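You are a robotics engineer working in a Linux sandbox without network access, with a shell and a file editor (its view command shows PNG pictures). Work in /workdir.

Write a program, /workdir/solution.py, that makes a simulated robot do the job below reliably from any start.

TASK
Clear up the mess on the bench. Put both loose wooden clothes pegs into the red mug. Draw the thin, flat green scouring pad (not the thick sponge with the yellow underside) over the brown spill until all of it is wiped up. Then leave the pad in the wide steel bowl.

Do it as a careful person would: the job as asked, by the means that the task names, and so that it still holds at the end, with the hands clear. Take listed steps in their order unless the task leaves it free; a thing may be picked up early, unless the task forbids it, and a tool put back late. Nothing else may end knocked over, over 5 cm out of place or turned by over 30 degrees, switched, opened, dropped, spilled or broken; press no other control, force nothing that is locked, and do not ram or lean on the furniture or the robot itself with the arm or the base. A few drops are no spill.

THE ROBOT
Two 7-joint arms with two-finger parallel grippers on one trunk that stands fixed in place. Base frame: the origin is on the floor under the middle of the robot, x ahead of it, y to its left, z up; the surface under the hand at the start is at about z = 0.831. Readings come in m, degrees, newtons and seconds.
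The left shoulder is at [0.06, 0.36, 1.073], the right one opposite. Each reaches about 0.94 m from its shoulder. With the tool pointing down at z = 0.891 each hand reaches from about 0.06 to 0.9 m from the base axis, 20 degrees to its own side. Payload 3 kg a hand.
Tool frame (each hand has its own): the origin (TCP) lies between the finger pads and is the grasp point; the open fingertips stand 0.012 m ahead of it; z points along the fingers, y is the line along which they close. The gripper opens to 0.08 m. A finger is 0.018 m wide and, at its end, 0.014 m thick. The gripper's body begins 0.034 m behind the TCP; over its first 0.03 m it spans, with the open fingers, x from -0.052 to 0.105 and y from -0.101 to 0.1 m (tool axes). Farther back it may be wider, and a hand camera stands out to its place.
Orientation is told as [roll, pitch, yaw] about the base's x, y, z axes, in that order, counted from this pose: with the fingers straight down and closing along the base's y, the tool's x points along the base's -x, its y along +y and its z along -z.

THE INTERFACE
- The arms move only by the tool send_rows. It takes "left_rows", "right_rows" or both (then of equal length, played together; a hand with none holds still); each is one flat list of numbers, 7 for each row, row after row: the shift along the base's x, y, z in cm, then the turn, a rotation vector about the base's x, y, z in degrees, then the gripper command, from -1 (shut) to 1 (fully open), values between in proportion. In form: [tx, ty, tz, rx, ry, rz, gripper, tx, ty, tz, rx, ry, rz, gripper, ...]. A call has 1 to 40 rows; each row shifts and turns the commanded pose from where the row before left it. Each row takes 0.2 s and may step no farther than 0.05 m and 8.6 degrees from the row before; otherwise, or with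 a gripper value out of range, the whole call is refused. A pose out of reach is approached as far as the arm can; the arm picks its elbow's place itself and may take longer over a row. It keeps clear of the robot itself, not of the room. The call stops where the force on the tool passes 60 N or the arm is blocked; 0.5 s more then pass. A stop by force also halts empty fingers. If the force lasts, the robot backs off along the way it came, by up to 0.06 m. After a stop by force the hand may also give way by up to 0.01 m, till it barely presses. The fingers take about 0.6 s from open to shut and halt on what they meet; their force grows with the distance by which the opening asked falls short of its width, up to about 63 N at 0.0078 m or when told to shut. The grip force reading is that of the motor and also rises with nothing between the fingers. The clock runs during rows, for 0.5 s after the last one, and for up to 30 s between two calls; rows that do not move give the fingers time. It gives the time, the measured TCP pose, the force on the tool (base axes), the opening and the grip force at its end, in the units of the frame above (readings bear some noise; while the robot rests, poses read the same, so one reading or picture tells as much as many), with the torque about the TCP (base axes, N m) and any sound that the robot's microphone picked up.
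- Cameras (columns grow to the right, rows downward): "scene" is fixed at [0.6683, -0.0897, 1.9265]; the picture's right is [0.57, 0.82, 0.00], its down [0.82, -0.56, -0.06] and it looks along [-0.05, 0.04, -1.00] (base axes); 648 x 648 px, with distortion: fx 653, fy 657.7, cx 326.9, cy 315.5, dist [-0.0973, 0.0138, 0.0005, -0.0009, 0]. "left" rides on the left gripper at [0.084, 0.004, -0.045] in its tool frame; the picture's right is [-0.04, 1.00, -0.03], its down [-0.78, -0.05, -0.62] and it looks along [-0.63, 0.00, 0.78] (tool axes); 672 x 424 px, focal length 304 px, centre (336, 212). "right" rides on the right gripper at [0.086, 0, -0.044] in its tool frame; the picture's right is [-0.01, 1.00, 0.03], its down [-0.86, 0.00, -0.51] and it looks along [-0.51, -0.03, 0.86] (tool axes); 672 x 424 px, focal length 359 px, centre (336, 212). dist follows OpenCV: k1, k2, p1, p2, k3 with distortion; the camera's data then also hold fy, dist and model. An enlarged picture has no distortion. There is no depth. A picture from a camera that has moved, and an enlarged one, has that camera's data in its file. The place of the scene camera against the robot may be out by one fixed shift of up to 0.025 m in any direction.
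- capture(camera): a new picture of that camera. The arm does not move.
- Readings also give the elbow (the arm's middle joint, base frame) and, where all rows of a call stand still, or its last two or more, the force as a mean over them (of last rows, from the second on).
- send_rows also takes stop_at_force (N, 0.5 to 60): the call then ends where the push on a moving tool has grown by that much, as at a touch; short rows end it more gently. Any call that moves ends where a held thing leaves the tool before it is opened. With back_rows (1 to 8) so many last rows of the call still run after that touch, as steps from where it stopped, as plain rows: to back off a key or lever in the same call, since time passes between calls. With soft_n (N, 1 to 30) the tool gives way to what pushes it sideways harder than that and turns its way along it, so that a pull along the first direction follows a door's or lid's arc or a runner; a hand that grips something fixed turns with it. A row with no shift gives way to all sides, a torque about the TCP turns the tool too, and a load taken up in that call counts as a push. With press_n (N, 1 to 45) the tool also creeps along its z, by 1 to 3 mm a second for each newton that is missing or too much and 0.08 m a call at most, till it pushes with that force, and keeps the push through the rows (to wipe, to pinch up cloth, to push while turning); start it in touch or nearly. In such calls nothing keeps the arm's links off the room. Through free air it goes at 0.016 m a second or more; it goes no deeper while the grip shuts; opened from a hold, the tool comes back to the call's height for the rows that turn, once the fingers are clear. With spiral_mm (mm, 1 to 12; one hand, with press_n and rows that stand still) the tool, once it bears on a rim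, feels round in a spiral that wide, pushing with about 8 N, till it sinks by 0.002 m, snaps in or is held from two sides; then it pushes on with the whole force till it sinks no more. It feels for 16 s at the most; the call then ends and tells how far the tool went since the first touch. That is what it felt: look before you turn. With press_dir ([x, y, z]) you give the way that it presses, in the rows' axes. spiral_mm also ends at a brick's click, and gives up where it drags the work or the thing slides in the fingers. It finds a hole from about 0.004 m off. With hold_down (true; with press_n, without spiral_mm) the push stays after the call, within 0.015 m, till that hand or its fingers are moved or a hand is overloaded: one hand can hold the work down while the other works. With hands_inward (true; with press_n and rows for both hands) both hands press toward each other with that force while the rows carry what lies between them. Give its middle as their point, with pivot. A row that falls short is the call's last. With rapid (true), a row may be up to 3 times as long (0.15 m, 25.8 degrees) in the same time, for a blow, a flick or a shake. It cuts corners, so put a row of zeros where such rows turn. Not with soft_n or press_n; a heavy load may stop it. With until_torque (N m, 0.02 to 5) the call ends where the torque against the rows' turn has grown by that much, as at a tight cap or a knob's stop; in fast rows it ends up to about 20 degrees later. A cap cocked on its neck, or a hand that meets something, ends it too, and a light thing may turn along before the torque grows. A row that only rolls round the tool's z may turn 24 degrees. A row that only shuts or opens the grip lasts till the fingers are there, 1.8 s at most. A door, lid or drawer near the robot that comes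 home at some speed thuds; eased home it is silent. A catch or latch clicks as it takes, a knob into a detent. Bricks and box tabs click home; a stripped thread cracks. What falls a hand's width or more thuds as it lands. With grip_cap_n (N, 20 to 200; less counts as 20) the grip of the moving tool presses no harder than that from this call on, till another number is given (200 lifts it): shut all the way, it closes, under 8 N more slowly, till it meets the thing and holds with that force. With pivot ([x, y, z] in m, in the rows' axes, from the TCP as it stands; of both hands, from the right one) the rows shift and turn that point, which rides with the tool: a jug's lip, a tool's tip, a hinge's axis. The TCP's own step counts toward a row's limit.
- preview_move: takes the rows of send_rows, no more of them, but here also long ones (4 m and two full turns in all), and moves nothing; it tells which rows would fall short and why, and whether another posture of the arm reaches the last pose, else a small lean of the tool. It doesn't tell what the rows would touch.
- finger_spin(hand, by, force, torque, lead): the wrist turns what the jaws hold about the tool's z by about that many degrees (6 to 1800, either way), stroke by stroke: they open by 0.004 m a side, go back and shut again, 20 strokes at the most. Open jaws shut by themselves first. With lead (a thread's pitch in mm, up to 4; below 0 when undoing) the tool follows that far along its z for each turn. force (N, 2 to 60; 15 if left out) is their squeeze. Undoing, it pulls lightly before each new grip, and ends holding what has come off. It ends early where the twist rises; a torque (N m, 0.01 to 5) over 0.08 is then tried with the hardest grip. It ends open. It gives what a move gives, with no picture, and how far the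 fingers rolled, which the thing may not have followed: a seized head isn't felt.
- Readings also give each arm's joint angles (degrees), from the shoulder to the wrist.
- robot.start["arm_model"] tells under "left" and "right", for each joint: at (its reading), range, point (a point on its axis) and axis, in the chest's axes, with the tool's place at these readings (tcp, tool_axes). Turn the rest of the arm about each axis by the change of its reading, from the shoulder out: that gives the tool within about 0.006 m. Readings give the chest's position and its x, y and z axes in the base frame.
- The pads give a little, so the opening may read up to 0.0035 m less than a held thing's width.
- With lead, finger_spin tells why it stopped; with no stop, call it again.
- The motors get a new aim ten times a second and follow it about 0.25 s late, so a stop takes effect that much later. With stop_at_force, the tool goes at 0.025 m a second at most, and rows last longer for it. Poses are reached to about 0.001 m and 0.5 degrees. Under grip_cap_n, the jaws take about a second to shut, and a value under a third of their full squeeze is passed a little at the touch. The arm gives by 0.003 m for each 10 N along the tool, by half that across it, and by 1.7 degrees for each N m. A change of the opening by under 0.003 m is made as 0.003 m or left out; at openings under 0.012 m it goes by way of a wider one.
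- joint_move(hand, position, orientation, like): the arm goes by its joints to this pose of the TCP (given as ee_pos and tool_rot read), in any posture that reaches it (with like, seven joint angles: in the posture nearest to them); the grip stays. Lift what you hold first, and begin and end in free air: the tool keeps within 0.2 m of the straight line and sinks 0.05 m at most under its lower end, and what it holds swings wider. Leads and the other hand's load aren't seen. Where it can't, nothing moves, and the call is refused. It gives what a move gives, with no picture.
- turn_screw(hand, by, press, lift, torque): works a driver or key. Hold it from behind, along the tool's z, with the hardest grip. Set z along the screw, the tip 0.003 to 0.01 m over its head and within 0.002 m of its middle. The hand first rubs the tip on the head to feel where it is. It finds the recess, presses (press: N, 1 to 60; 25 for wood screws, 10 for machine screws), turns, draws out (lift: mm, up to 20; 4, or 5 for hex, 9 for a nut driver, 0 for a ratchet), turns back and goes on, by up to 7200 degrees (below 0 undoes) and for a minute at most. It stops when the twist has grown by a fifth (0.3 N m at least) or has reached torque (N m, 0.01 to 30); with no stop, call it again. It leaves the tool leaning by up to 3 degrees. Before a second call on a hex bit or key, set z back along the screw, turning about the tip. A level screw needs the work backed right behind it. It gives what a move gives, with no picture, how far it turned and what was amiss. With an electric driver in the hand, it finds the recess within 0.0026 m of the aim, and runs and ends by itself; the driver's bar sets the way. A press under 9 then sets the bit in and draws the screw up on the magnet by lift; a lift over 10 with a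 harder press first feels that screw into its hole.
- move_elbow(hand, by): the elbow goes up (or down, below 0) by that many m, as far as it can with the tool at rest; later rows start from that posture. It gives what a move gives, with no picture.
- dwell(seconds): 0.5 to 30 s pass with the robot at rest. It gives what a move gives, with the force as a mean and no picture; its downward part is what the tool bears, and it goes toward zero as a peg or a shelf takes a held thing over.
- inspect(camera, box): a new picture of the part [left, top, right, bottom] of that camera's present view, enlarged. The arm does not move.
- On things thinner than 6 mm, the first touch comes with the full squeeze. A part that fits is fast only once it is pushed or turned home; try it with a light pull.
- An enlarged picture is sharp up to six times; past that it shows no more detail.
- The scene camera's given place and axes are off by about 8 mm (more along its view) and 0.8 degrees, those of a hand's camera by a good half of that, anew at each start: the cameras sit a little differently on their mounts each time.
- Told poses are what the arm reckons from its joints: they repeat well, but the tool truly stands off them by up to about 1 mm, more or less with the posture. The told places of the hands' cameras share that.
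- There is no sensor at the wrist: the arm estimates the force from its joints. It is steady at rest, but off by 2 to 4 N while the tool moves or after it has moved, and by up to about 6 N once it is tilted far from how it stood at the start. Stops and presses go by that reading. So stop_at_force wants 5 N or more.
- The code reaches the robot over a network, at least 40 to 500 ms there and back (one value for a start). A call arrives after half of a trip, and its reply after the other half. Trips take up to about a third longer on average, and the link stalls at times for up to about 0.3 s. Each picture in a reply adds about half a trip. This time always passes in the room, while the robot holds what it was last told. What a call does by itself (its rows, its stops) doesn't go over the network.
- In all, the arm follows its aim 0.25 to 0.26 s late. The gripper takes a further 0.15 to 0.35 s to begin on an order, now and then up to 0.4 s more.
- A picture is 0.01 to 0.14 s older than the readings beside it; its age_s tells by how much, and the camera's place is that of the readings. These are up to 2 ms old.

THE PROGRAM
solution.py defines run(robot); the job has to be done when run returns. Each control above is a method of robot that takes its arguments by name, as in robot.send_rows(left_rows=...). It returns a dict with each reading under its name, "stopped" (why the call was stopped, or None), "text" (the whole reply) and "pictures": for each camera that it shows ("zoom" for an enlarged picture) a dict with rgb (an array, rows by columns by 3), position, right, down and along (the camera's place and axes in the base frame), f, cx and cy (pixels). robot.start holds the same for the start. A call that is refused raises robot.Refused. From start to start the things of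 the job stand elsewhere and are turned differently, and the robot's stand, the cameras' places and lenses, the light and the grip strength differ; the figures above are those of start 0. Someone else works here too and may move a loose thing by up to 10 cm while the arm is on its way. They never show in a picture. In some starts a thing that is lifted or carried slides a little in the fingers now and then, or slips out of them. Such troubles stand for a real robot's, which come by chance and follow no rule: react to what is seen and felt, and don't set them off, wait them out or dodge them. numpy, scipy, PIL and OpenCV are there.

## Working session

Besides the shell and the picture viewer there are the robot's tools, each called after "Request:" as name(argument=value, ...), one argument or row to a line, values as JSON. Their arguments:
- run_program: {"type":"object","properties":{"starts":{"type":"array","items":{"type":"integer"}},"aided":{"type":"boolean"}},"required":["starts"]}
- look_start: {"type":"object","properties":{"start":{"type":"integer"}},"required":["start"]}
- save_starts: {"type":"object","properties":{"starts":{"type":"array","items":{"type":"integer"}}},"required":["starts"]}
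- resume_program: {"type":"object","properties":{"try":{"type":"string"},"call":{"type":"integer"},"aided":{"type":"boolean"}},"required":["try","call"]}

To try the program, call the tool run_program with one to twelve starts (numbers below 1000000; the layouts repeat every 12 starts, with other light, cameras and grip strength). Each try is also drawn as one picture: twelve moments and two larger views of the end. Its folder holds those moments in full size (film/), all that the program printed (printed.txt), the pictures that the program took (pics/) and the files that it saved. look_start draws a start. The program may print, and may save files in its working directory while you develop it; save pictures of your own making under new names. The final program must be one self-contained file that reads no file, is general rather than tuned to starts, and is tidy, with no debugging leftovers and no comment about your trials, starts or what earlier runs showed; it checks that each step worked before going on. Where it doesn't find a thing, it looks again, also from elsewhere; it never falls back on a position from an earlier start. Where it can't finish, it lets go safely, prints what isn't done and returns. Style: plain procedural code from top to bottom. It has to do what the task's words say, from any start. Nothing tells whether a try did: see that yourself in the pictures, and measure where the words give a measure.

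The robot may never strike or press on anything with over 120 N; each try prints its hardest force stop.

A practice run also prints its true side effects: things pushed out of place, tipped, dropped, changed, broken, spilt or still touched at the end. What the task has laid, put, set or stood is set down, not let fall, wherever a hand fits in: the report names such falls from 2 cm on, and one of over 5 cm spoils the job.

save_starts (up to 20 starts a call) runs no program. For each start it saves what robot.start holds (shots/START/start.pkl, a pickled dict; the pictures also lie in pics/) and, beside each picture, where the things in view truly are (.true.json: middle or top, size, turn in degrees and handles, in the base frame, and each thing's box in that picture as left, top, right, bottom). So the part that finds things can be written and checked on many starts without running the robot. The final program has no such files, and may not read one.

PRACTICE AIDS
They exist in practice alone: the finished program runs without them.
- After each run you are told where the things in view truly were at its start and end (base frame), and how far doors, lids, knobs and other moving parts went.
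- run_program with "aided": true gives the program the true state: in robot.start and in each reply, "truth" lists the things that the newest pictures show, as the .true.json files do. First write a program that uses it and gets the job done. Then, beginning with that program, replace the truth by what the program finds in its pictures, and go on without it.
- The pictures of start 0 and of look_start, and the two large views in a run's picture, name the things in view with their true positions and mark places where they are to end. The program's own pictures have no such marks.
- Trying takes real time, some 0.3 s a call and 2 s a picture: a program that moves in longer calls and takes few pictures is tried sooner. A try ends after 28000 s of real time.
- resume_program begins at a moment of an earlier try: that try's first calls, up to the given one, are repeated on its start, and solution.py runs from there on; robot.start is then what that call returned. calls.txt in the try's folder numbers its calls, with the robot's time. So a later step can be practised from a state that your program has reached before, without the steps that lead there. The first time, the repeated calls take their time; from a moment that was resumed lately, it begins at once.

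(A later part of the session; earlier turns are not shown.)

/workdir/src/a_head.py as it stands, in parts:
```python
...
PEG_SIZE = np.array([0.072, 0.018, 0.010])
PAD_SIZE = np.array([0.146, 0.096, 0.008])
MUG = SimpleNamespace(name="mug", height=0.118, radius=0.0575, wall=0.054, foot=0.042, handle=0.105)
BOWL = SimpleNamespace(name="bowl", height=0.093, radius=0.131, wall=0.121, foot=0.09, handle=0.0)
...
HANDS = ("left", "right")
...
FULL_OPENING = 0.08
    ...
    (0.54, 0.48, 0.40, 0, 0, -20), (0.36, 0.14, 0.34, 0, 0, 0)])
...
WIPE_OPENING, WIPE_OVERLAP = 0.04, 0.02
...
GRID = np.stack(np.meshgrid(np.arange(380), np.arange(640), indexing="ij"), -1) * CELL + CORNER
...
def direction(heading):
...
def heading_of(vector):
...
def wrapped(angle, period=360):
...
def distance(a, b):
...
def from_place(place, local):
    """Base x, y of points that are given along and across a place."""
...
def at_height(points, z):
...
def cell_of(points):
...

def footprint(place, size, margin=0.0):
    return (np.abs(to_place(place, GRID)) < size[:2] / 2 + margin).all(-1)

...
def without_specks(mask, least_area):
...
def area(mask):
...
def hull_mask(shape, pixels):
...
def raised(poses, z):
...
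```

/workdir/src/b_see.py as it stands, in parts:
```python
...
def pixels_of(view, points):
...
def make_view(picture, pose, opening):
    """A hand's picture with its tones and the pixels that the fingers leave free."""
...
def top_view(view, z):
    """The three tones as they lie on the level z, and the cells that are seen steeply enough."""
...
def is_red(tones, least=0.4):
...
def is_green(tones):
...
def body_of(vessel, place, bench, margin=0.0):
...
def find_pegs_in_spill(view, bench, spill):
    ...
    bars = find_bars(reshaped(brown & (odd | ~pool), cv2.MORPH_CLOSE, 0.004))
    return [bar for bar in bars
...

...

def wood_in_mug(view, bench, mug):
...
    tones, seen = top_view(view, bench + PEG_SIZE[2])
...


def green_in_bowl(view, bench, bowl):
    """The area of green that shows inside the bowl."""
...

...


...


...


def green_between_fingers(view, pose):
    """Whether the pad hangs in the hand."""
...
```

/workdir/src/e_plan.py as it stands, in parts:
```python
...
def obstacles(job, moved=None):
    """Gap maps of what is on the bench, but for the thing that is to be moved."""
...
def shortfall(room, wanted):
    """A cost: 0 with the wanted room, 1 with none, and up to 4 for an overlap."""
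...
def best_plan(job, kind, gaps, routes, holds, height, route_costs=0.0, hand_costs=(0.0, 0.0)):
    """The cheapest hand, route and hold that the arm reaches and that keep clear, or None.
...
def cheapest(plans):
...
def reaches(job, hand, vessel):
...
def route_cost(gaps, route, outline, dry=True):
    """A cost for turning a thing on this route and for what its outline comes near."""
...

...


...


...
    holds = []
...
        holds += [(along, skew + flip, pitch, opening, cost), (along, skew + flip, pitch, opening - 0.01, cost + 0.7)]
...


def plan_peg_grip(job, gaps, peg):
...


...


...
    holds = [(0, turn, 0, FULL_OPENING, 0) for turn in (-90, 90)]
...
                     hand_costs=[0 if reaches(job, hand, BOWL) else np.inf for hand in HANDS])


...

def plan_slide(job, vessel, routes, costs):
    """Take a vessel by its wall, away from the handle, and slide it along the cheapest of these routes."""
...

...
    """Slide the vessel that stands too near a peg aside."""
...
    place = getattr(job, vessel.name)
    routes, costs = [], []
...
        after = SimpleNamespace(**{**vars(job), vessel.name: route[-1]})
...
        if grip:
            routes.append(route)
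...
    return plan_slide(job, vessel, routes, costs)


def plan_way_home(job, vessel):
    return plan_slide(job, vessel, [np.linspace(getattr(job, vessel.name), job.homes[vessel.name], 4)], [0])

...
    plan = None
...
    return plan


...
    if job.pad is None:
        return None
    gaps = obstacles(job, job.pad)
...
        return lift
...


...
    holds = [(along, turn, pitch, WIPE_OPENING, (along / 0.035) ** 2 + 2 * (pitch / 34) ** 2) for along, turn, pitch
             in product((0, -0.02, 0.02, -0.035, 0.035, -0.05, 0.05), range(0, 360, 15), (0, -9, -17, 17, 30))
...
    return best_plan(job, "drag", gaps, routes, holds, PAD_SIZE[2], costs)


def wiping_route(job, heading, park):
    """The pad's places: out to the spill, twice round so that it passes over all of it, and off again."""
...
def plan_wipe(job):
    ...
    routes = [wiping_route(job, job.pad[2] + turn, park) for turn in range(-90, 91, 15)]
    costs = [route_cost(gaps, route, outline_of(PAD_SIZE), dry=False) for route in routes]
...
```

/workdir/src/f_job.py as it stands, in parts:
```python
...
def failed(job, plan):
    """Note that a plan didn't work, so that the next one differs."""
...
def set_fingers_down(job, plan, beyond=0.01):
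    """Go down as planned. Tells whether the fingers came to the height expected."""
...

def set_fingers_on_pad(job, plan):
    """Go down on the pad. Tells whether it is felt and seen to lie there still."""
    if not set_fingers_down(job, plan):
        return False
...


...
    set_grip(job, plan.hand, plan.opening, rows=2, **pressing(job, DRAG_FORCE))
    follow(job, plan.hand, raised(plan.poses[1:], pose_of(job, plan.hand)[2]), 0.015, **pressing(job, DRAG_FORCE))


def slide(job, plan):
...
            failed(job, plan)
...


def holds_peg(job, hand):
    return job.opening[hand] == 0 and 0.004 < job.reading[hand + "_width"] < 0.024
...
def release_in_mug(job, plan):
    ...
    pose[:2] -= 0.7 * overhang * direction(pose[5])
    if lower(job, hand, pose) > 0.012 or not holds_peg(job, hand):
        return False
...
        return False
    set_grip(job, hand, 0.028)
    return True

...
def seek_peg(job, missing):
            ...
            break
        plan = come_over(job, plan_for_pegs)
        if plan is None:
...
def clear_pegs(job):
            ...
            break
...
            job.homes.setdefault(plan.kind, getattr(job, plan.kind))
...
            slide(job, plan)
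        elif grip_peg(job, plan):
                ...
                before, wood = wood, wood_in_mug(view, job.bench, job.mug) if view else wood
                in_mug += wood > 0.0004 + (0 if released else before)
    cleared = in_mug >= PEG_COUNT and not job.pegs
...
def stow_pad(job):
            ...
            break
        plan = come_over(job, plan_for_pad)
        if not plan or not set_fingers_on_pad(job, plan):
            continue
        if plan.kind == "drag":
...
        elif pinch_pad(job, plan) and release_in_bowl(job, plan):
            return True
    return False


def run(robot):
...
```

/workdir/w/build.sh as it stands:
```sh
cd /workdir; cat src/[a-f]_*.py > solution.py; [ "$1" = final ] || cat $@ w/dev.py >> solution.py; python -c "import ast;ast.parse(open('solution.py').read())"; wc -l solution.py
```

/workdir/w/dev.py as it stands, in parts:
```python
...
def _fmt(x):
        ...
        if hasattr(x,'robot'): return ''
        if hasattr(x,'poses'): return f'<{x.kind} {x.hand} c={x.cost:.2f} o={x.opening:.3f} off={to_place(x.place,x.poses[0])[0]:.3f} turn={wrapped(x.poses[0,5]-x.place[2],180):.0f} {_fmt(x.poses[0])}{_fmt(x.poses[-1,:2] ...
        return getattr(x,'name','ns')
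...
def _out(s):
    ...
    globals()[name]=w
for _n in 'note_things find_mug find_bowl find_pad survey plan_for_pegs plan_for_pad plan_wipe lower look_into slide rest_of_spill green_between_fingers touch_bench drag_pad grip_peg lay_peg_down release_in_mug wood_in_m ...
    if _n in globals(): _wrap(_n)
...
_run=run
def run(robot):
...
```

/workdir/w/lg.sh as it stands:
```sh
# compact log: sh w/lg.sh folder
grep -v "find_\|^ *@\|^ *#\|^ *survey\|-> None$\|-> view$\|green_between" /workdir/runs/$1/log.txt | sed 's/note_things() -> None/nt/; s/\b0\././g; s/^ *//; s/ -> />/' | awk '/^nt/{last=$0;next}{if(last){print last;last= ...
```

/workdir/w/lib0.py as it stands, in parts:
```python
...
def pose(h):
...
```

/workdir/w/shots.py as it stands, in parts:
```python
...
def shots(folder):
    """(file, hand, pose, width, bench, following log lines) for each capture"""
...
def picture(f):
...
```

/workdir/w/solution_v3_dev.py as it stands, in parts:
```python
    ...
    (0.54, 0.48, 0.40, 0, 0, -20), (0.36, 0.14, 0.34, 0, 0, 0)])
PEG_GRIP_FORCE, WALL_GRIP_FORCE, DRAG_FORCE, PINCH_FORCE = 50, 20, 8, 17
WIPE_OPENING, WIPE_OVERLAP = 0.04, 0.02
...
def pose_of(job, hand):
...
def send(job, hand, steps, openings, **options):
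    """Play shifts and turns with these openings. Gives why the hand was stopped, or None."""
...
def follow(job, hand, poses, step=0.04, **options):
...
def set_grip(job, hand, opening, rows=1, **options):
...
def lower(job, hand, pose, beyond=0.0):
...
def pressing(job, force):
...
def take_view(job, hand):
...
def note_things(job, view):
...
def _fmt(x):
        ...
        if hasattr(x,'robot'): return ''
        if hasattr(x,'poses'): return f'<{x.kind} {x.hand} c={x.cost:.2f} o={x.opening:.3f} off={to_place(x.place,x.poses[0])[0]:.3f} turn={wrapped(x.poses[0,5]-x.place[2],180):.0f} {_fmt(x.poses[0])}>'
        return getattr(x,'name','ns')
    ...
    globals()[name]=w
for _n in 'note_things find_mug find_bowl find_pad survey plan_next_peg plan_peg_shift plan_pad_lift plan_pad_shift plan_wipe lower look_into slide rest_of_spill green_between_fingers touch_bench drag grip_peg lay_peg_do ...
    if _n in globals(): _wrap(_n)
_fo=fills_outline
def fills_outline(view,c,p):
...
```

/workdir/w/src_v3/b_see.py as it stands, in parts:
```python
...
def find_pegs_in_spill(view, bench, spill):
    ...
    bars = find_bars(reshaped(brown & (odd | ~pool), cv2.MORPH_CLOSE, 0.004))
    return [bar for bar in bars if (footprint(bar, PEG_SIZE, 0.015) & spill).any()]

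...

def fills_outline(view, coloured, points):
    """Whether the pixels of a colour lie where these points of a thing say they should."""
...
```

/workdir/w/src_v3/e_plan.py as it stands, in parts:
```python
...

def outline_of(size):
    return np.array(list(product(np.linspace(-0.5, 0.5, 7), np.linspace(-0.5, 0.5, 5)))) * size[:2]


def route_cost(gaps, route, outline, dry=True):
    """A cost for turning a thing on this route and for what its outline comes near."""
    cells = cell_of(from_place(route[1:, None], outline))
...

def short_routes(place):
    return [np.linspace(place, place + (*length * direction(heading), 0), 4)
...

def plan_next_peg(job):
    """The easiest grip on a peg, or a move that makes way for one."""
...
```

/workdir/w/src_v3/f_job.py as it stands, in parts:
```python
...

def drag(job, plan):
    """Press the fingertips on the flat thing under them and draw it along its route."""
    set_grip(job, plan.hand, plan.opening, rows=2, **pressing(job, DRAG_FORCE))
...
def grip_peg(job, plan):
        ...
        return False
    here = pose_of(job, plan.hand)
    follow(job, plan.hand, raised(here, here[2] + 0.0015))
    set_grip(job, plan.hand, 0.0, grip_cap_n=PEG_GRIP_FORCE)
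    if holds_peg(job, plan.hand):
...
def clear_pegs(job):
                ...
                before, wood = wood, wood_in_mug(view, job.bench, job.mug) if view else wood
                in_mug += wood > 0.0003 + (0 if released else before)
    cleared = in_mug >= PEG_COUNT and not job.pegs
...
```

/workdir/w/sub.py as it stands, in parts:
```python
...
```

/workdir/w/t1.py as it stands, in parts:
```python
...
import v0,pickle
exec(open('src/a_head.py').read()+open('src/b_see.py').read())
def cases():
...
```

```bash
cd /workdir && python - <<'EOF'
import sys; sys.path.insert(0,'w')
from sub import sub
sub('b','''    return [bar for bar in bars if (footprint(bar, PEG_SIZE, 0.015) & spill).any()]''',
'''    return [bar for bar in bars
            if spill[footprint(bar, PEG_SIZE, 0.015)].any() and odd[footprint(bar, PEG_SIZE) & brown].mean() > 0.8]''')
s=open('src/b_see.py').read()
a=s.index('def wood_in_mug'); b=s.index('def green_in_bowl')
s=s[:a]+'''def wood_in_mug(view, bench, mug):
    """The area of the mug's floor that is yellower than the rest."""
    tones, seen = top_view(view, bench + PEG_SIZE[2])
    floor, yellow = distance(GRID, mug) < MUG.foot, tones[..., 1] - 0.3 * tones[..., 0]
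    return area(without_specks(floor & seen & (yellow > np.percentile(yellow[floor], 40) + 0.12), 0.0001))


'''+s[b:]
a=s.index('def fills_outline'); b=s.index('def green_between')
s=s[:a]+'''def outline_fit(view, coloured, inner, outer):
    """From 0 to 1, how well a colour fills the outline of the inner points and keeps within that of the outer."""
    inner, outer = (hull_mask(coloured.shape, pixels_of(view, points)) for points in (inner, outer))
    free = view["free"] > 0
    return (inner & coloured)[free].sum() / max((inner | coloured & ~outer)[free].sum(), 1)


def mug_is_at(view, bench, mug):
    bodies = [body_of(MUG, mug, bench, margin) for margin in (-0.01, 0.01)]
    return outline_fit(view, is_red(view["tones"], 0.15), *bodies) > 0.42


def pad_is_at(view, bench, pad):
    sheets = [at_height(from_place(pad, outline_of(PAD_SIZE + more)), bench + PAD_SIZE[2]) for more in (-0.024, 0.024)]
    return outline_fit(view, is_green(view["tones"]), *sheets) > 0.58


'''+s[b:]
open('src/b_see.py','w').write(s)
sub('e','''def outline_of(size):
    return np.array(list(product(np.linspace(-0.5, 0.5, 7), np.linspace(-0.5, 0.5, 5)))) * size[:2]


''','')
sub('a','''def footprint(''','''def outline_of(size):
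    """Points spread over a rectangle of this size."""
    return np.array(list(product(np.linspace(-0.5, 0.5, 7), np.linspace(-0.5, 0.5, 5)))) * size[:2]


def footprint(''')
sub('a','PEG_GRIP_FORCE, WALL_GRIP_FORCE, DRAG_FORCE, PINCH_FORCE = 50, 20, 8, 17','GRIP_FORCE, DRAG_FORCE, PINCH_FORCE = 20, 8, 17')

s=open('src/e_plan.py').read()
a=s.index('def short_routes'); b=s.index('def plan_slide')
s=s[:a]+'''def straight_routes(place, lengths):
    return [np.linspace(place, place + (*length * direction(heading), 0), len(lengths) + 1)
            for length, heading in product(lengths, range(0, 360, 30))]


def ground_under(job, peg):
    return PAD_SIZE[2] * (job.pad is not None and footprint(job.pad, PAD_SIZE)[cell_of(peg)])


def peg_holds(pitches=(0, -9, -17, 9, 18, 26, 32, 37), pitch_cost=1.5):
    """The ways to grip a peg; fingers that close askew turn it into line."""
    holds = []
    for along, skew, flip, pitch in product((0, -0.009, 0.009, -0.018, 0.018), range(-45, 46, 9), (0, 180), pitches):
        cos, sin = direction(abs(skew))
        opening = min((0.046 + 0.018 * sin) / cos, FULL_OPENING)
        cost = 1.5 * (along / 0.018) ** 2 + 2 * (skew / 36) ** 2 + pitch_cost * (pitch / 34) ** 2
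        holds += [(along, skew + flip, pitch, opening, cost), (along, skew + flip, pitch, opening - 0.01, cost + 0.7)]
    return holds


def plan_peg_grip(job, gaps, peg):
    return best_plan(job, "lift", gaps, [[peg]], peg_holds(), ground_under(job, peg))


def plan_peg_lift(job, gaps, peg):
    """A grip to carry a peg by: upright so that it sits deep, well in from the edge and within reach of the mug."""
    return best_plan(job, "lift", gaps, [[peg]], peg_holds(pitch_cost=9), ground_under(job, peg),
                     5 * shortfall(max(gaps.edge[cell_of(peg)], 0), 0.18),
                     [0 if reaches(job, hand, MUG) else 4 for hand in HANDS])


def plan_pad_lift(job, gaps, pad):
    holds = [(0, turn, 0, FULL_OPENING, 0) for turn in (-90, 90)]
    return best_plan(job, "lift", gaps, [[pad]], holds, PAD_SIZE[2],
                     hand_costs=[0 if reaches(job, hand, BOWL) else np.inf for hand in HANDS])


def routes_to_lift(job, gaps, place, size, plan_lift):
    """The cheapest straight routes to where a flat thing can be lifted, and their costs."""
    options = []
    for route in straight_routes(place, (0.04, 0.08, 0.12, 0.16, 0.2)):
        cost = route_cost(gaps, route, outline_of(size)) + 5 * distance(place, route[-1])
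        lift = cost < 8 and gaps.edge[cell_of(route[-1])] > size[0] / 2 and plan_lift(job, gaps, route[-1])
        if lift:
            options.append((cost + lift.cost, route))
    options = sorted(options, key=lambda option: option[0])[:12]
    return [route for _, route in options], np.array([cost for cost, _ in options])


def plan_peg_shift(job, gaps, peg):
    """Bring a peg along the bench to a better place: between the fingers or, without room for that, under them."""
    routes, costs = routes_to_lift(job, gaps, peg, PEG_SIZE, plan_peg_lift)
    ground = ground_under(job, peg)
    presses = [(along, turn, pitch, 0, (along / 0.02) ** 2 + (pitch / 34) ** 2 + abs(wrapped(turn, 180)) / 90)
               for along, turn, pitch in product((0, -0.012, 0.012), range(0, 360, 15), (0, -17, 18, 36))
               if pitch == 0 or abs(wrapped(turn, 180)) < 20]
    return cheapest([best_plan(job, "shift", gaps, routes, peg_holds(), ground, costs + 1),
                     best_plan(job, "press", gaps, routes, presses, ground + PEG_SIZE[2], costs + 6)])


'''+s[b:]
a=s.index('def plan_room'); b=s.index('def plan_way_home')
s=s[:a]+'''def plan_room(job, gaps, peg):
    """Slide the vessel that stands too near a peg aside."""
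    vessel = MUG if gaps.mug[cell_of(peg)] < gaps.bowl[cell_of(peg)] else BOWL
    place = getattr(job, vessel.name)
    routes, costs = [], []
    for route in straight_routes(place, (0.04, 0.08, 0.12)):
        after = SimpleNamespace(**{**vars(job), vessel.name: route[-1]})
        on_bench = gaps.edge[cell_of(route[-1])] > vessel.radius + 0.01
        grip = on_bench and plan_peg_grip(after, obstacles(after, peg), peg)
        if grip:
            routes.append(route)
            costs.append(6 + grip.cost + 10 * distance(place, route[-1]))
    return plan_slide(job, vessel, routes, costs)


'''+s[b:]
a=s.index('def plan_next_peg'); b=s.index('def wiping_route')
s=s[:a]+'''def plan_for_pegs(job):
    """The easiest lift of a peg, or a move that makes way for one."""
    plan = None
    for planner, least_cost in ((plan_peg_lift, 0), (plan_peg_shift, 1.8), (plan_room, 7)):
        if plan is None or plan.cost > least_cost:
            plan = cheapest([plan, *(planner(job, obstacles(job, peg), peg) for peg in job.pegs)])
    return plan


def plan_for_pad(job):
    """A lift of the pad, or a drag that makes way for one."""
    if job.pad is None:
        return None
    gaps = obstacles(job, job.pad)
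    lift = plan_pad_lift(job, gaps, job.pad)
    if lift and lift.cost < 3.5:
        return lift
    routes, costs = routes_to_lift(job, gaps, job.pad, PAD_SIZE, plan_pad_lift)
    return cheapest([lift, plan_pad_drag(job, gaps, routes, costs + 3.5)])


def plan_pad_drag(job, gaps, routes, costs):
    holds = [(along, turn, pitch, WIPE_OPENING, (along / 0.035) ** 2 + 2 * (pitch / 34) ** 2) for along, turn, pitch
             in product((0, -0.02, 0.02, -0.035, 0.035, -0.05, 0.05), range(0, 360, 15), (0, -9, -17, 17, 30))
             if abs(along) + 0.035 * abs(direction(turn)[1]) < PAD_SIZE[0] / 2 - 0.012]
    return best_plan(job, "drag", gaps, routes, holds, PAD_SIZE[2], costs)


'''+s[b:]
a=s.index('    costs = [route_cost(gaps, route, outline_of(PAD_SIZE), dry=False)')
s=s[:a]+'''    costs = [route_cost(gaps, route, outline_of(PAD_SIZE), dry=False) for route in routes]
    return plan_pad_drag(job, gaps, routes, costs)


'''
open('src/e_plan.py','w').write(s)

s=open('src/f_job.py').read().replace('plan_next_peg','plan_for_pegs').replace('plan_pad_lift','plan_for_pad')
a=s.index('def set_fingers_on_pad'); b=s.index('def holds_peg')
s=s[:a]+'''def set_fingers_on_pad(job, plan):
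    """Go down on the pad. Tells whether it is felt and seen to lie there still."""
    if not set_fingers_down(job, plan):
        return False
    return pad_is_at(take_view(job, plan.hand), job.bench, plan.place) or failed(job, plan)


def drag_pad(job, plan):
    """Press the fingertips on the pad and draw it along its route."""
    set_grip(job, plan.hand, plan.opening, rows=2, **pressing(job, DRAG_FORCE))
    follow(job, plan.hand, raised(plan.poses[1:], pose_of(job, plan.hand)[2]), 0.015, **pressing(job, DRAG_FORCE))


def slide(job, plan):
    """Slide a peg, or a vessel by its wall, slowly along its route."""
    if set_fingers_down(job, plan, beyond=0 if plan.kind in job.homes else 0.01):
        set_grip(job, plan.hand, 0.0, grip_cap_n=GRIP_FORCE)
        z = pose_of(job, plan.hand)[2] + {"shift": 0.002, "press": -0.0015}.get(plan.kind, 0)
        if follow(job, plan.hand, raised(plan.poses, z), 0.005, stop_at_force=20):
            failed(job, plan)
        set_grip(job, plan.hand, min(plan.opening, 0.046))


'''+s[b:]
open('src/f_job.py','w').write(s)
sub('f','''    here = pose_of(job, plan.hand)
    follow(job, plan.hand, raised(here, here[2] + 0.0015))
    set_grip(job, plan.hand, 0.0, grip_cap_n=PEG_GRIP_FORCE)''','''    set_grip(job, plan.hand, 0.0, grip_cap_n=GRIP_FORCE)''')
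sub('f','''    if lower(job, hand, pose) > 0.012 or not holds_peg(job, hand):
        return False
    view = take_view(job, hand)
    if not fills_outline(view, is_red(view["tones"], 0.15), body_of(MUG, job.mug, job.bench)):
        return False
''','''    if lower(job, hand, pose) > 0.012 or not holds_peg(job, hand):
        return False
    if not mug_is_at(take_view(job, hand), job.bench, job.mug):
        return False
''')
sub('f','''        if plan.kind == "drag":
            if set_fingers_down(job, plan):
                drag(job, plan)
        elif plan.kind != "grip":
            job.homes.setdefault(plan.kind, getattr(job, plan.kind))
            slide(job, plan)''','''        if plan.kind in (MUG.name, BOWL.name):
            job.homes.setdefault(plan.kind, getattr(job, plan.kind))
        if plan.kind != "lift":
            slide(job, plan)''')
sub('f','wood > 0.0003 +','wood > 0.0004 +')
sub('f','''            drag(job, plan)
            job.spill''','''            drag_pad(job, plan)
            job.spill''')
sub('f','''            drag(job, plan)
        elif pinch''','''            drag_pad(job, plan)
        elif pinch''')
d=open('w/dev.py').read()
d=d.replace('plan_next_peg plan_peg_shift plan_pad_lift plan_pad_shift','plan_for_pegs plan_for_pad').replace(' drag ',' drag_pad ')
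a=d.index('_fo=fills'); b=d.index('_run=run')
d=d[:a]+'''_fo=outline_fit
def outline_fit(view,c,p,q):
    r=_fo(view,c,p,q); _out(f"iou {'mug' if len(p)>40 else 'pad'} {r:.2f}"); return r
'''+d[b:]
d=d.replace("{_fmt(x.poses[0])}>'","{_fmt(x.poses[0])}{_fmt(x.poses[-1,:2]) if len(x.poses)>1 else str()}>'")
open('w/dev.py','w').write(d)
EOF
cat > w/t10.py <<'EOF'
import sys; sys.path.insert(0,'w')
from t5 import *
from shots import *
for d in sorted(glob.glob('runs/012_*')):
    S=shots(d)[2:4]; job=fake_job(v0.load(0)[0],S[0]['bench'])
    for s in S: note_things(job,make_view(picture(s['file']),s['pose'],s['width']))
    print(d[-2:],end=': ')
    for _ in range(7):
        t=time.time(); p=plan_for_pegs(job)
        if not p: break
        mv=p.poses[-1,:2]-p.poses[0,:2]
        print(f"{p.kind} {p.hand[0]} ({p.place[0]:.2f},{p.place[1]:.2f}) c{p.cost:.1f} t{wrapped(p.poses[0,5]-p.place[2],180):.0f} p{p.poses[0,4]:.0f}"+(f" by({mv[0]:.2f},{mv[1]:.2f})" if mv.any() else '')+f" {time.time()-t:.0f}s",end=' | ')
        if p.kind in('mug','bowl'): setattr(job,p.kind,getattr(job,p.kind)+(*mv,0)); continue
        job.pegs=[q for q in job.pegs if distance(q,p.place)>0.001]
        if p.kind!='lift': job.pegs.append(np.array([*(p.place[:2]+mv),p.poses[0,5] if p.kind=='shift' else p.place[2]]))
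    print(job.pegs)
EOF
python w/t10.py | sed 's/\b0\././g'
```

```text
60: lift l (.74,.05) c0.7 t-9 p0 0s | shift r (.53,-.11) c2.9 t0 p0 by(.10,.17) 1s | lift l (.63,.07) c0.6 t0 p0 0s | []
61: lift l (.62,.06) c1.0 t0 p0 0s | lift l (.54,-.12) c2.9 t0 p0 1s | []
62: lift l (.69,.09) c0.0 t0 p0 0s | shift l (.53,-.05) c3.6 t0 p0 by(.06,.10) 1s | lift l (.59,.05) c1.7 t0 p0 0s | []
63: bowl r (.71,-.33) c6.8 t0 p0 by(.00,-.04) 9s | shift r (.81,-.11) c4.3 t0 p-9 by(-.03,.02) 4s | shift r (.77,-.09) c1.9 t9 p0 by(-.06,.10) 4s | lift l (.71,.02) c0.1 t-0 p0 0s | lift l (.60,.10) c7.1 t45 p-9 4s | []
64: shift l (.56,.18) c2.3 t-0 p0 by(.10,-.06) 2s | lift l (.66,.12) c0.4 t-0 p0 0s | shift l (.93,.10) c11.2 t27 p37 by(-.20,.00) 2s | lift l (.73,.10) c0.0 t0 p0 0s | []
65: lift l (.76,.06) c0.0 t0 p0 0s | shift r (.83,-.10) c7.7 t27 p-17 by(-.07,.04) 3s | lift l (.76,-.06) c1.1 t9 p-9 0s | []
66: lift l (.75,.01) c1.0 t-9 p0 0s | shift r (.56,.10) c4.9 t-36 p-17 by(.12,.00) 2s | lift r (.68,.10) c0.5 t0 p0 0s | []
67: lift l (.56,.07) c2.2 t0 p0 2s | lift l (.55,-.05) c2.7 t0 p0 1s | []
68: lift l (.67,.10) c0.7 t0 p0 0s | shift r (.51,.10) c2.8 t-0 p0 by(.10,-.06) 1s | lift l (.61,.04) c0.9 t-9 p0 0s | []
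69: lift r (.77,-.02) c0.3 t0 p0 0s | lift l (.82,.13) c1.1 t-0 p-9 0s | []
70: lift l (.75,.15) c0.8 t-0 p0 0s | lift l (.65,.16) c3.4 t18 p-9 2s | []
71: shift l (.50,.19) c7.1 t36 p-9 by(.06,-.10) 9s | lift l (.56,.09) c1.6 t0 p0 0s | mug l (.62,.26) c8.4 t30 p0 by(.06,-.10) 5s | shift l (.53,.27) c3.7 t9 p9 by(.04,.07) 1s | lift l (.57,.34) c1.3 t-9 p0 0s | []
```

```bash
cd /workdir && python - <<'EOF'
import sys; sys.path.insert(0,'w')
from sub import sub
sub('e','costs.append(6 + grip.cost','costs.append((9 if vessel is MUG else 12) + grip.cost')
sub('e','(plan_room, 7))','(plan_room, 10))')
sub('e','5 * shortfall(max(gaps.edge[cell_of(peg)], 0), 0.18)','8 * shortfall(max(gaps.edge[cell_of(peg)], 0), 0.16)')
EOF
python w/t10.py | sed 's/\b0\././g; s/ [0-9]*s |/ |/g' | grep "^6[137]\|^7"
cat > w/x_drop.py <<'EOF'


_fly = fly
_left = {"peg": 2, "pad": 1}
def fly(job, hand, pose):
    here, width = pose_of(job, hand), job.reading[hand + "_width"]
    kind = "pad" if distance(pose, job.bowl if job.bowl is not None else here + 9) < 0.12 else "peg"
    if job.opening[hand] == 0 and width > 0.001 and _left[kind] and distance(here, pose) > 0.08:
        _left[kind] -= 1
        rng = np.random.default_rng(int(job.reading["t"] * 1000))
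        target = job.bowl if kind == "pad" else job.mug
        d = rng.uniform(0.115, 0.165) if kind == "pad" else rng.uniform(0.05, 0.10)
        spot = pose.copy()
        spot[:2] = target[:2] + d * direction(heading_of(here - np.r_[target, 0, 0, 0]))
        spot[2] = job.bench + (0.21 if kind == "pad" else 0.15)
        _fly(job, hand, spot)
        set_grip(job, hand, 0.08 if kind == "pad" else 0.03, rows=5)
        if kind == "pad":
            send(job, hand, np.array([[0, 0, 0.05, 0, 0, 0], [0] * 6, [0, 0, -0.04, 0, 0, 0], [0] * 6]), 0.08, rapid=True)
        set_grip(job, hand, 0.0)
        _out(f"DROP False {kind} d={d:.3f} w={job.reading[hand + '_width']}")
        job.reading["stopped"] = "slipped"
        return "slipped"
    return _fly(job, hand, pose)
EOF
sh w/build.sh w/x_drop.py
```

```text
61: lift l (.62,.06) c1.0 t0 p0 | shift l (.54,-.12) c3.4 t0 p0 by(.03,.02) | lift l (.57,-.10) c2.1 t0 p0 | []
63: shift l (.60,.10) c7.1 t45 p-17 by(.04,-.07) | lift l (.64,.03) c0.5 t0 p0 | shift r (.81,-.11) c7.6 t-27 p-17 by(-.08,.14) | lift l (.73,.03) c0.2 t0 p0 | []
67: lift l (.56,.07) c2.9 t0 p0 | shift r (.55,-.05) c3.1 t0 p0 by(.06,.10) | lift l (.61,.06) c1.1 t0 p0 | []
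70: lift l (.75,.15) c0.8 t-0 p0 | lift l (.65,.16) c3.3 t18 p-9 | []
71: shift l (.50,.19) c7.5 t36 p-9 by(.06,-.10) | shift l (.56,.09) c1.8 t0 p0 by(.08,.00) | lift l (.64,.09) c0.2 t-0 p0 | mug l (.62,.26) c11.4 t30 p0 by(.06,-.10) | shift l (.53,.27) c3.8 t9 p9 by(.04,.07) | lift l (.57,.34) c1.5 t-9 p0 | []
1234 solution.py
```

Request:
run_program(
  starts=[0,3,4,5,9,10],
  aided=true,
)

```text
start 0: the program ran to its end; ended at 581 s after 245 calls; force stops 0; side effects: none; picture: runs/016_start0/film.png
truly, at the start (base frame, m): clothes peg middle [0.747, 0.051, 0.836], turned -52.0 degrees; bath mug middle [0.622, 0.251, 0.89], turned -62.0 degrees; clothes peg middle [0.523, -0.107, 0.836], turned 70.0 degrees; scouring pad middle [0.678, -0.107, 0.836]; steel bowl middle [0.723, -0.365, 0.877], turned -180.0 degrees; peg jaw middle [0.519, -0.101, 0.836], turned to -0.0 degrees (shut 0.0, open 14.0); soap box lid middle [0.599, 0.404, 0.845], turned -180.0 degrees; peg jaw middle [0.754, 0.051, 0.836], turned to -0.0 degrees (shut 0.0, open 14.0); bar of soap middle [0.83, 0.219, 0.848], turned 178.0 degrees; bar of soap middle [0.834, 0.168, 0.848], turned -177.0 degrees
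truly, at the end (base frame, m): clothes peg middle [0.639, 0.215, 0.845], turned 53.0 degrees; bath mug middle [0.612, 0.238, 0.89], turned -40.0 degrees; clothes peg middle [0.613, 0.226, 0.841], turned 82.0 degrees; scouring pad middle [0.626, -0.219, 0.841]; steel bowl middle [0.723, -0.365, 0.877], turned -180.0 degrees
truly, parts that move: peg jaw turns from 0 (shut) to 14 (open) degrees: -0 at the start, -0 to -0 on the way, -0 at the end; peg jaw turns from 0 (shut) to 14 (open) degrees: -0 at the start, -0 to -0 on the way, -0 at the end; peg jaw turns from 0 (shut) to 14 (open) degrees: -0 at the start, -0 to -0 on the way, -0 at the end; right bench cupboard door turns from 0 (shut) to 108 (open) degrees: 0 at the start, 0 to 0 on the way, 0 at the end; peg jaw turns from 0 (shut) to 14 (open) degrees: -0 at the start, -0 to -0 on the way, -0 at the end; peg jaw turns from 0 (shut) to 14 (open) degrees: -0 at the start, -0 to -0 on the way, -0 at the end; top bench chest drawer slides from 0 (shut) to 535 (open) mm: -0 at the start, -0 to -0 on the way, -0 at the end; peg jaw turns from 0 (shut) to 14 (open) degrees: -0 at the start, -0 to -0 on the way, -0 at the end
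Not done: the pad is not in the bowl

start 3: the program ran to its end; ended at 472 s after 191 calls; force stops 0; side effects: none; picture: runs/016_start3/film.png
truly, at the start (base frame, m): clothes peg middle [0.803, -0.113, 0.837], turned -24.0 degrees; bath mug middle [0.657, 0.23, 0.89], turned -154.0 degrees; clothes peg middle [0.599, 0.105, 0.837], turned -9.0 degrees; scouring pad middle [0.625, -0.089, 0.836]; steel bowl middle [0.711, -0.325, 0.878], turned 177.0 degrees; soap box middle [0.578, -0.548, 0.843], turned -93.0 degrees; peg jaw middle [0.605, 0.11, 0.836], turned to -0.0 degrees (shut 0.0, open 14.0); bar of soap middle [0.854, 0.252, 0.848], turned 175.0 degrees; bar of soap middle [0.855, 0.2, 0.848], turned 180.0 degrees; bench lamp switch rocker middle [0.863, -0.649, 1.099], turned to 7.0 degrees (shut -7.0, open 7.0); sponge middle [0.804, -0.521, 0.848]; soap saucer middle [0.854, 0.226, 0.838], turned 177.0 degrees; soap box lid middle [0.643, 0.49, 0.845], turned -144.0 degrees
truly, at the end (base frame, m): bath mug middle [0.657, 0.23, 0.89], turned -154.0 degrees; clothes peg middle [0.645, 0.235, 0.841], turned -26.0 degrees; scouring pad middle [0.707, -0.333, 0.875]; steel bowl middle [0.711, -0.325, 0.878], turned 177.0 degrees
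truly, parts that move: peg jaw turns from 0 (shut) to 14 (open) degrees: -0 at the start, -0 to -0 on the way, -0 at the end; bench lamp switch rocker turns from -7 (shut) to 7 (open) degrees: 7 at the start, 7 to 7 on the way, 7 at the end; peg jaw turns from 0 (shut) to 14 (open) degrees: -0 at the start, -0 to -0 on the way, -0 at the end; peg jaw turns from 0 (shut) to 14 (open) degrees: -0 at the start, -0 to -0 on the way, -0 at the end; top bench chest drawer slides from 0 (shut) to 535 (open) mm: 0 at the start, 0 to 0 on the way, 0 at the end; right bench cupboard door turns from 0 (shut) to 108 (open) degrees: 0 at the start, 0 to 0 on the way, 0 at the end; peg jaw turns from 0 (shut) to 14 (open) degrees: 2.8 at the start, 2.8 to 2.8 on the way, 2.8 at the end; peg jaw turns from 0 (shut) to 14 (open) degrees: 2.8 at the start, 2.8 to 2.8 on the way, 2.8 at the end
Done.

start 4: the program ran to its end; ended at 420 s after 178 calls; force stops 0; side effects: none; picture: runs/016_start4/film.png
truly, at the start (base frame, m): clothes peg middle [0.925, 0.097, 0.843], turned -33.0 degrees; bath mug middle [0.644, 0.322, 0.896], turned 123.0 degrees; clothes peg middle [0.558, 0.167, 0.843], turned 65.0 degrees; scouring pad middle [0.625, -0.049, 0.842]; steel bowl middle [0.702, -0.286, 0.884], turned 175.0 degrees; peg jaw middle [0.555, 0.173, 0.842], turned to -0.0 degrees (shut 0.0, open 14.0); soap box lid middle [0.675, 0.491, 0.851], turned 167.0 degrees
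truly, at the end (base frame, m): bath mug middle [0.645, 0.334, 0.896], turned 129.0 degrees; clothes peg middle [0.63, 0.348, 0.859], turned -130.0 degrees; scouring pad middle [0.695, -0.296, 0.881]; steel bowl middle [0.702, -0.286, 0.884], turned 175.0 degrees
truly, parts that move: peg jaw turns from 0 (shut) to 14 (open) degrees: -0 at the start, -0 to -0 on the way, -0 at the end; peg jaw turns from 0 (shut) to 14 (open) degrees: -0 at the start, -0 to -0 on the way, -0 at the end; peg jaw turns from 0 (shut) to 14 (open) degrees: -0 at the start, -0 to -0 on the way, -0 at the end; right bench cupboard door turns from 0 (shut) to 108 (open) degrees: 0 at the start, 0 to 0 on the way, 0 at the end; peg jaw turns from 0 (shut) to 14 (open) degrees: -0 at the start, -0 to -0 on the way, -0 at the end; peg jaw turns from 0 (shut) to 14 (open) degrees: -0 at the start, -0 to -0 on the way, -0 at the end; peg jaw turns from 0 (shut) to 14 (open) degrees: -0 at the start, -0 to -0 on the way, -0 at the end; peg jaw turns from 0 (shut) to 14 (open) degrees: -0 at the start, -0 to -0 on the way, -0 at the end
Done.

start 5: the program ran to its end; ended at 390 s after 172 calls; force stops 0; side effects: none; picture: runs/016_start5/film.png
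truly, at the start (base frame, m): clothes peg middle [0.768, 0.051, 0.832], turned -6.0 degrees; bath mug middle [0.643, 0.265, 0.886], turned -68.0 degrees; clothes peg middle [0.822, -0.103, 0.832], turned -90.0 degrees; scouring pad middle [0.676, -0.007, 0.831]; steel bowl middle [0.792, -0.312, 0.873], turned -178.0 degrees; soap box lid middle [0.649, 0.455, 0.841], turned -178.0 degrees
truly, at the end (base frame, m): clothes peg middle [0.655, 0.238, 0.846], turned 5.0 degrees; bath mug middle [0.641, 0.256, 0.886], turned -67.0 degrees; clothes peg middle [0.648, 0.234, 0.836], turned -97.0 degrees; scouring pad middle [0.795, -0.312, 0.871]; steel bowl middle [0.792, -0.312, 0.873], turned -178.0 degrees
truly, parts that move: peg jaw turns from 0 (shut) to 14 (open) degrees: -0 at the start, -0 to -0 on the way, -0 at the end; peg jaw turns from 0 (shut) to 14 (open) degrees: -0 at the start, -0 to -0 on the way, -0 at the end; top bench chest drawer slides from 0 (shut) to 535 (open) mm: -0 at the start, -0 to -0 on the way, -0 at the end; second bench chest drawer slides from 0 (shut) to 535 (open) mm: 0 at the start, 0 to 0 on the way, 0 at the end; right bench cupboard door turns from 0 (shut) to 108 (open) degrees: 0 at the start, 0 to 0 on the way, 0 at the end; peg jaw turns from 0 (shut) to 14 (open) degrees: -0 at the start, -0 to -0 on the way, -0 at the end; peg jaw turns from 0 (shut) to 14 (open) degrees: -0 at the start, -0 to -0 on the way, -0 at the end; peg jaw turns from 0 (shut) to 14 (open) degrees: -0 at the start, -0 to -0 on the way, -0 at the end
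Done.

start 9: the program ran to its end; ended at 335 s after 154 calls; force stops 0; side effects: none; picture: runs/016_start9/film.png
truly, at the start (base frame, m): clothes peg middle [0.765, -0.018, 0.85], turned -128.0 degrees; bath mug middle [0.61, 0.154, 0.903], turned -72.0 degrees; clothes peg middle [0.828, 0.113, 0.85], turned 45.0 degrees; scouring pad middle [0.601, -0.017, 0.849]; steel bowl middle [0.701, -0.287, 0.891], turned 175.0 degrees; soap box lid middle [0.649, 0.491, 0.858], turned 175.0 degrees; bar of soap middle [0.862, 0.286, 0.861], turned 173.0 degrees; soap box middle [0.562, -0.505, 0.856], turned -95.0 degrees; bar of soap middle [0.861, 0.234, 0.861], turned 178.0 degrees; soap saucer middle [0.861, 0.26, 0.851], turned 175.0 degrees
truly, at the end (base frame, m): clothes peg middle [0.613, 0.129, 0.865], turned 75.0 degrees; bath mug middle [0.611, 0.154, 0.903], turned -72.0 degrees; scouring pad middle [0.698, -0.284, 0.888]; steel bowl middle [0.701, -0.287, 0.891], turned 175.0 degrees
truly, parts that move: peg jaw turns from 0 (shut) to 14 (open) degrees: -0 at the start, -0 to -0 on the way, -0 at the end; top bench chest drawer slides from 0 (shut) to 535 (open) mm: -0 at the start, -0 to -0 on the way, -0 at the end; peg jaw turns from 0 (shut) to 14 (open) degrees: -0 at the start, -0 to -0 on the way, -0 at the end; second bench chest drawer slides from 0 (shut) to 535 (open) mm: 0 at the start, 0 to 0 on the way, 0 at the end; peg jaw turns from 0 (shut) to 14 (open) degrees: -0 at the start, -0 to -0 on the way, -0 at the end; peg jaw turns from 0 (shut) to 14 (open) degrees: -0 at the start, -0 to -0 on the way, -0 at the end; peg jaw turns from 0 (shut) to 14 (open) degrees: -0 at the start, -0 to -0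 on the way, -0 at the end; peg jaw turns from 0 (shut) to 14 (open) degrees: -0 at the start, -0 to -0 on the way, -0 at the end
Done.

start 10: the program ran to its end; ended at 491 s after 220 calls; force stops 0; side effects: none; picture: runs/016_start10/film.png
truly, at the start (base frame, m): clothes peg middle [0.639, 0.167, 0.836], turned -133.0 degrees; bath mug middle [0.6, 0.289, 0.889], turned -37.0 degrees; clothes peg middle [0.745, 0.143, 0.836], turned 84.0 degrees; scouring pad middle [0.642, -0.054, 0.835]; steel bowl middle [0.72, -0.287, 0.877], turned -177.0 degrees; peg jaw middle [0.64, 0.16, 0.835], turned to -0.0 degrees (shut 0.0, open 14.0)
truly, at the end (base frame, m): clothes peg middle [0.626, 0.27, 0.85], turned -125.0 degrees; bath mug middle [0.609, 0.286, 0.889], turned -50.0 degrees; clothes peg middle [0.625, 0.273, 0.84], turned 119.0 degrees; scouring pad middle [0.74, -0.135, 0.835]; steel bowl middle [0.72, -0.287, 0.877], turned -177.0 degrees
truly, parts that move: peg jaw turns from 0 (shut) to 14 (open) degrees: -0 at the start, -0 to -0 on the way, -0 at the end; peg jaw turns from 0 (shut) to 14 (open) degrees: -0 at the start, -0 to -0 on the way, -0 at the end; peg jaw turns from 0 (shut) to 14 (open) degrees: -0 at the start, -0 to -0 on the way, -0 at the end; right bench cupboard door turns from 0 (shut) to 108 (open) degrees: 0 at the start, 0 to 0 on the way, 0 at the end; top bench chest drawer slides from 0 (shut) to 535 (open) mm: 0 at the start, 0 to 0 on the way, 0 at the end; peg jaw turns from 0 (shut) to 14 (open) degrees: -0 at the start, -0 to -0 on the way, -0 at the end; peg jaw turns from 0 (shut) to 14 (open) degrees: -0 at the start, -0 to -0 on the way, -0 at the end; peg jaw turns from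 0 (shut) to 14 (open) degrees: -0 at the start, -0 to -0 on the way, -0 at the end
Not done: the pad is not in the bowl
```

```bash
cd /workdir; sh w/ev.sh 016 | grep -v "release_in_mug" | awk '/^==/{n=0} n++<9' | sed 's/\b0\././g' | cut -c1-330; for s in 0 10; do echo == $s; sh w/lg.sh 016_start$s | awk '/wipe_spill/{f=1} f' | tail -4 | cut -c1-160; done
python - <<'EOF'
import sys; sys.path.insert(0,'w')
from shots import *
import subprocess
F=[]
for s in (0,10):
    S=shots(f'runs/016_start{s}'); k=max(i for i,x in enumerate(S) if 'release_in_bowl' in x['log'])
    F+=[S[k]['file'],S[k+1]['file'],S[k+2]['file']]
    print([re.findall(r'find_pad.*?-> (\S.*?) \|',x['log']) for x in S[k+1:k+7]])
subprocess.run(['python','w/mont.py','w/tmp.png','3','440']+F)
EOF
```

```text
== 016_start0: mug .98 mug 1.00 pad 1.00 pad 1.00 pad .23 pad .42 pad .12 pad .32 pad .49 pad .58 pad .57  wood 00 00 10 21  green 000  rest .0  costs ll1.1 ll0.9 sr3.0 sr2.6 ll0.6 ll0.2 ll0.1 ll0.0 ml14.8 ml15.3 sr4.5 ll2.9 ll2.0 dr0.6 dr0.5 lr0.2 lr0.0 dl7.3 dl7.1 dr8.7 dr8.7 dl10.7 dl11.0 dr12.3 dr12.6 dr13.7 dr14.3 dl15.0 dl
  DROP False peg d=.069 w=.0003
  DROP False peg d=.073 w=.0001
  DROP False pad d=.154 w=.0
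  release_in_bowl() -> False
  stow_pad() -> False
== 016_start10: mug .57 mug 1.00 pad 1.00 pad .99  wood 00 00 06 20  green 000  rest .0  costs ll0.5 ll0.3 ll1.9 ll1.6 ml11.1 ml11.1 ll0.2 ll0.0 ll1.1 ll0.9 ll2.7 ll2.4 dl1.5 dl0.9 lr0.5 lr0.1 
  DROP False peg d=.079 w=.0
  DROP False peg d=.095 w=.0
  grip_peg() -> False
  DROP False pad d=.160 w=.0
  release_in_bowl() -> False
  stow_pad() -> False
== 016_start3: mug .99 mug .99 pad 1.00 pad 1.00 pad 1.00  wood 00 00 08 21  green 000 142  rest .0  costs sr5.8 sr5.9 sr5.7 ll0.4 ll0.4 ll3.4 ll3.2 ll4.9 sr5.9 sr4.3 ll0.7 ll0.7 ll4.8 sl6.7 ll0.3 ll0.0 dr1.6 dr1.0 lr0.5 lr0.1 lr2.7 lr2.0 
  DROP False peg d=.076 w=.0002
  DROP False peg d=.078 w=.0
  DROP False pad d=.156 w=.0
  release_in_bowl() -> False
== 016_start4: mug .92 mug .87 pad 1.00 pad 1.00  wood 03 00 08 21  green 142  rest .0  costs sl2.2 sl1.6 ll0.2 ll0.0 sl12.0 sl11.2 ll0.1 ll0.1 ll3.9 ll3.6 ml16.1 ml16.4 ll2.5 ll2.4 dl2.0 dl1.3 lr0.3 lr0.0 
  DROP False peg d=.052 w=.0004
  DROP False peg d=.095 w=.0004
  DROP False pad d=.136 w=.0
== 016_start5: mug .56 mug .86 pad .98 pad .95 pad .93  wood 00 10 16  green 000 159  rest .0  costs ll0.6 ll0.1 lr7.6 lr5.4 ll3.9 ll4.4 ll9.7 ml11.1 ml10.3 ll0.2 ll0.3 dr7.5 dr7.4 lr0.5 lr0.1 lr0.3 lr0.0 
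  DROP False peg d=.078 w=.0
  DROP False peg d=.062 w=.0002
  lay_peg_down() -> None
  DROP False pad d=.150 w=.0
  release_in_bowl() -> False
== 016_start9: mug .98 mug 1.00 pad .97 pad 1.00 pad 1.00  wood 00 00 08 19  green 000 147  rest .0  costs lr0.2 lr0.2 ll0.8 ll0.9 ll3.3 ll1.3 lr6.4 lr6.1 dr4.8 dr3.8 lr1.6 lr1.3 lr0.4 lr0.0 
  DROP False peg d=.061 w=.0
  DROP False peg d=.079 w=.0
  DROP False pad d=.145 w=.0
  release_in_bowl() -> False
== 0
plan_for_pad()><drag left c=16.04 o=.040 off=-.035 turn=-30 [.602 -.209 .852 .000 -9 -58][.602 -.009]>
lower(left [.602 -.209 .852 .000 -9 -58] .0100)>-.0008
iou pad .57
stow_pad()>False
== 10
green_in_bowl(.8301 [.716 -.294 .000])>.0000
release_in_bowl()>False
nt mug[.626 .274 128] bowl[.714 -.284 .000] pad[.740 -.134 14] mask(.0cm2 ) pegs()
stow_pad()>False
[['([0.651 -0.258 -38],0.6518)'], ['([0.629 -0.233 -28],0.8992)'], ['([0.635 -0.234 -30],0.7674)'], [], ['([0.651 -0.255 -38],0.6566)'], ['([0.628 -0.231 -28],0.9046)']]
[['([0.757 -0.171 -76],0.5185)'], ['([0.736 -0.120 15],0.6716)'], ['([0.748 -0.142 14],0.9080)'], ['([0.740 -0.134 14],0.9495)'], ['([0.757 -0.172 -76],0.5186)'], ['([0.736 -0.120 14],0.6595)']]
```

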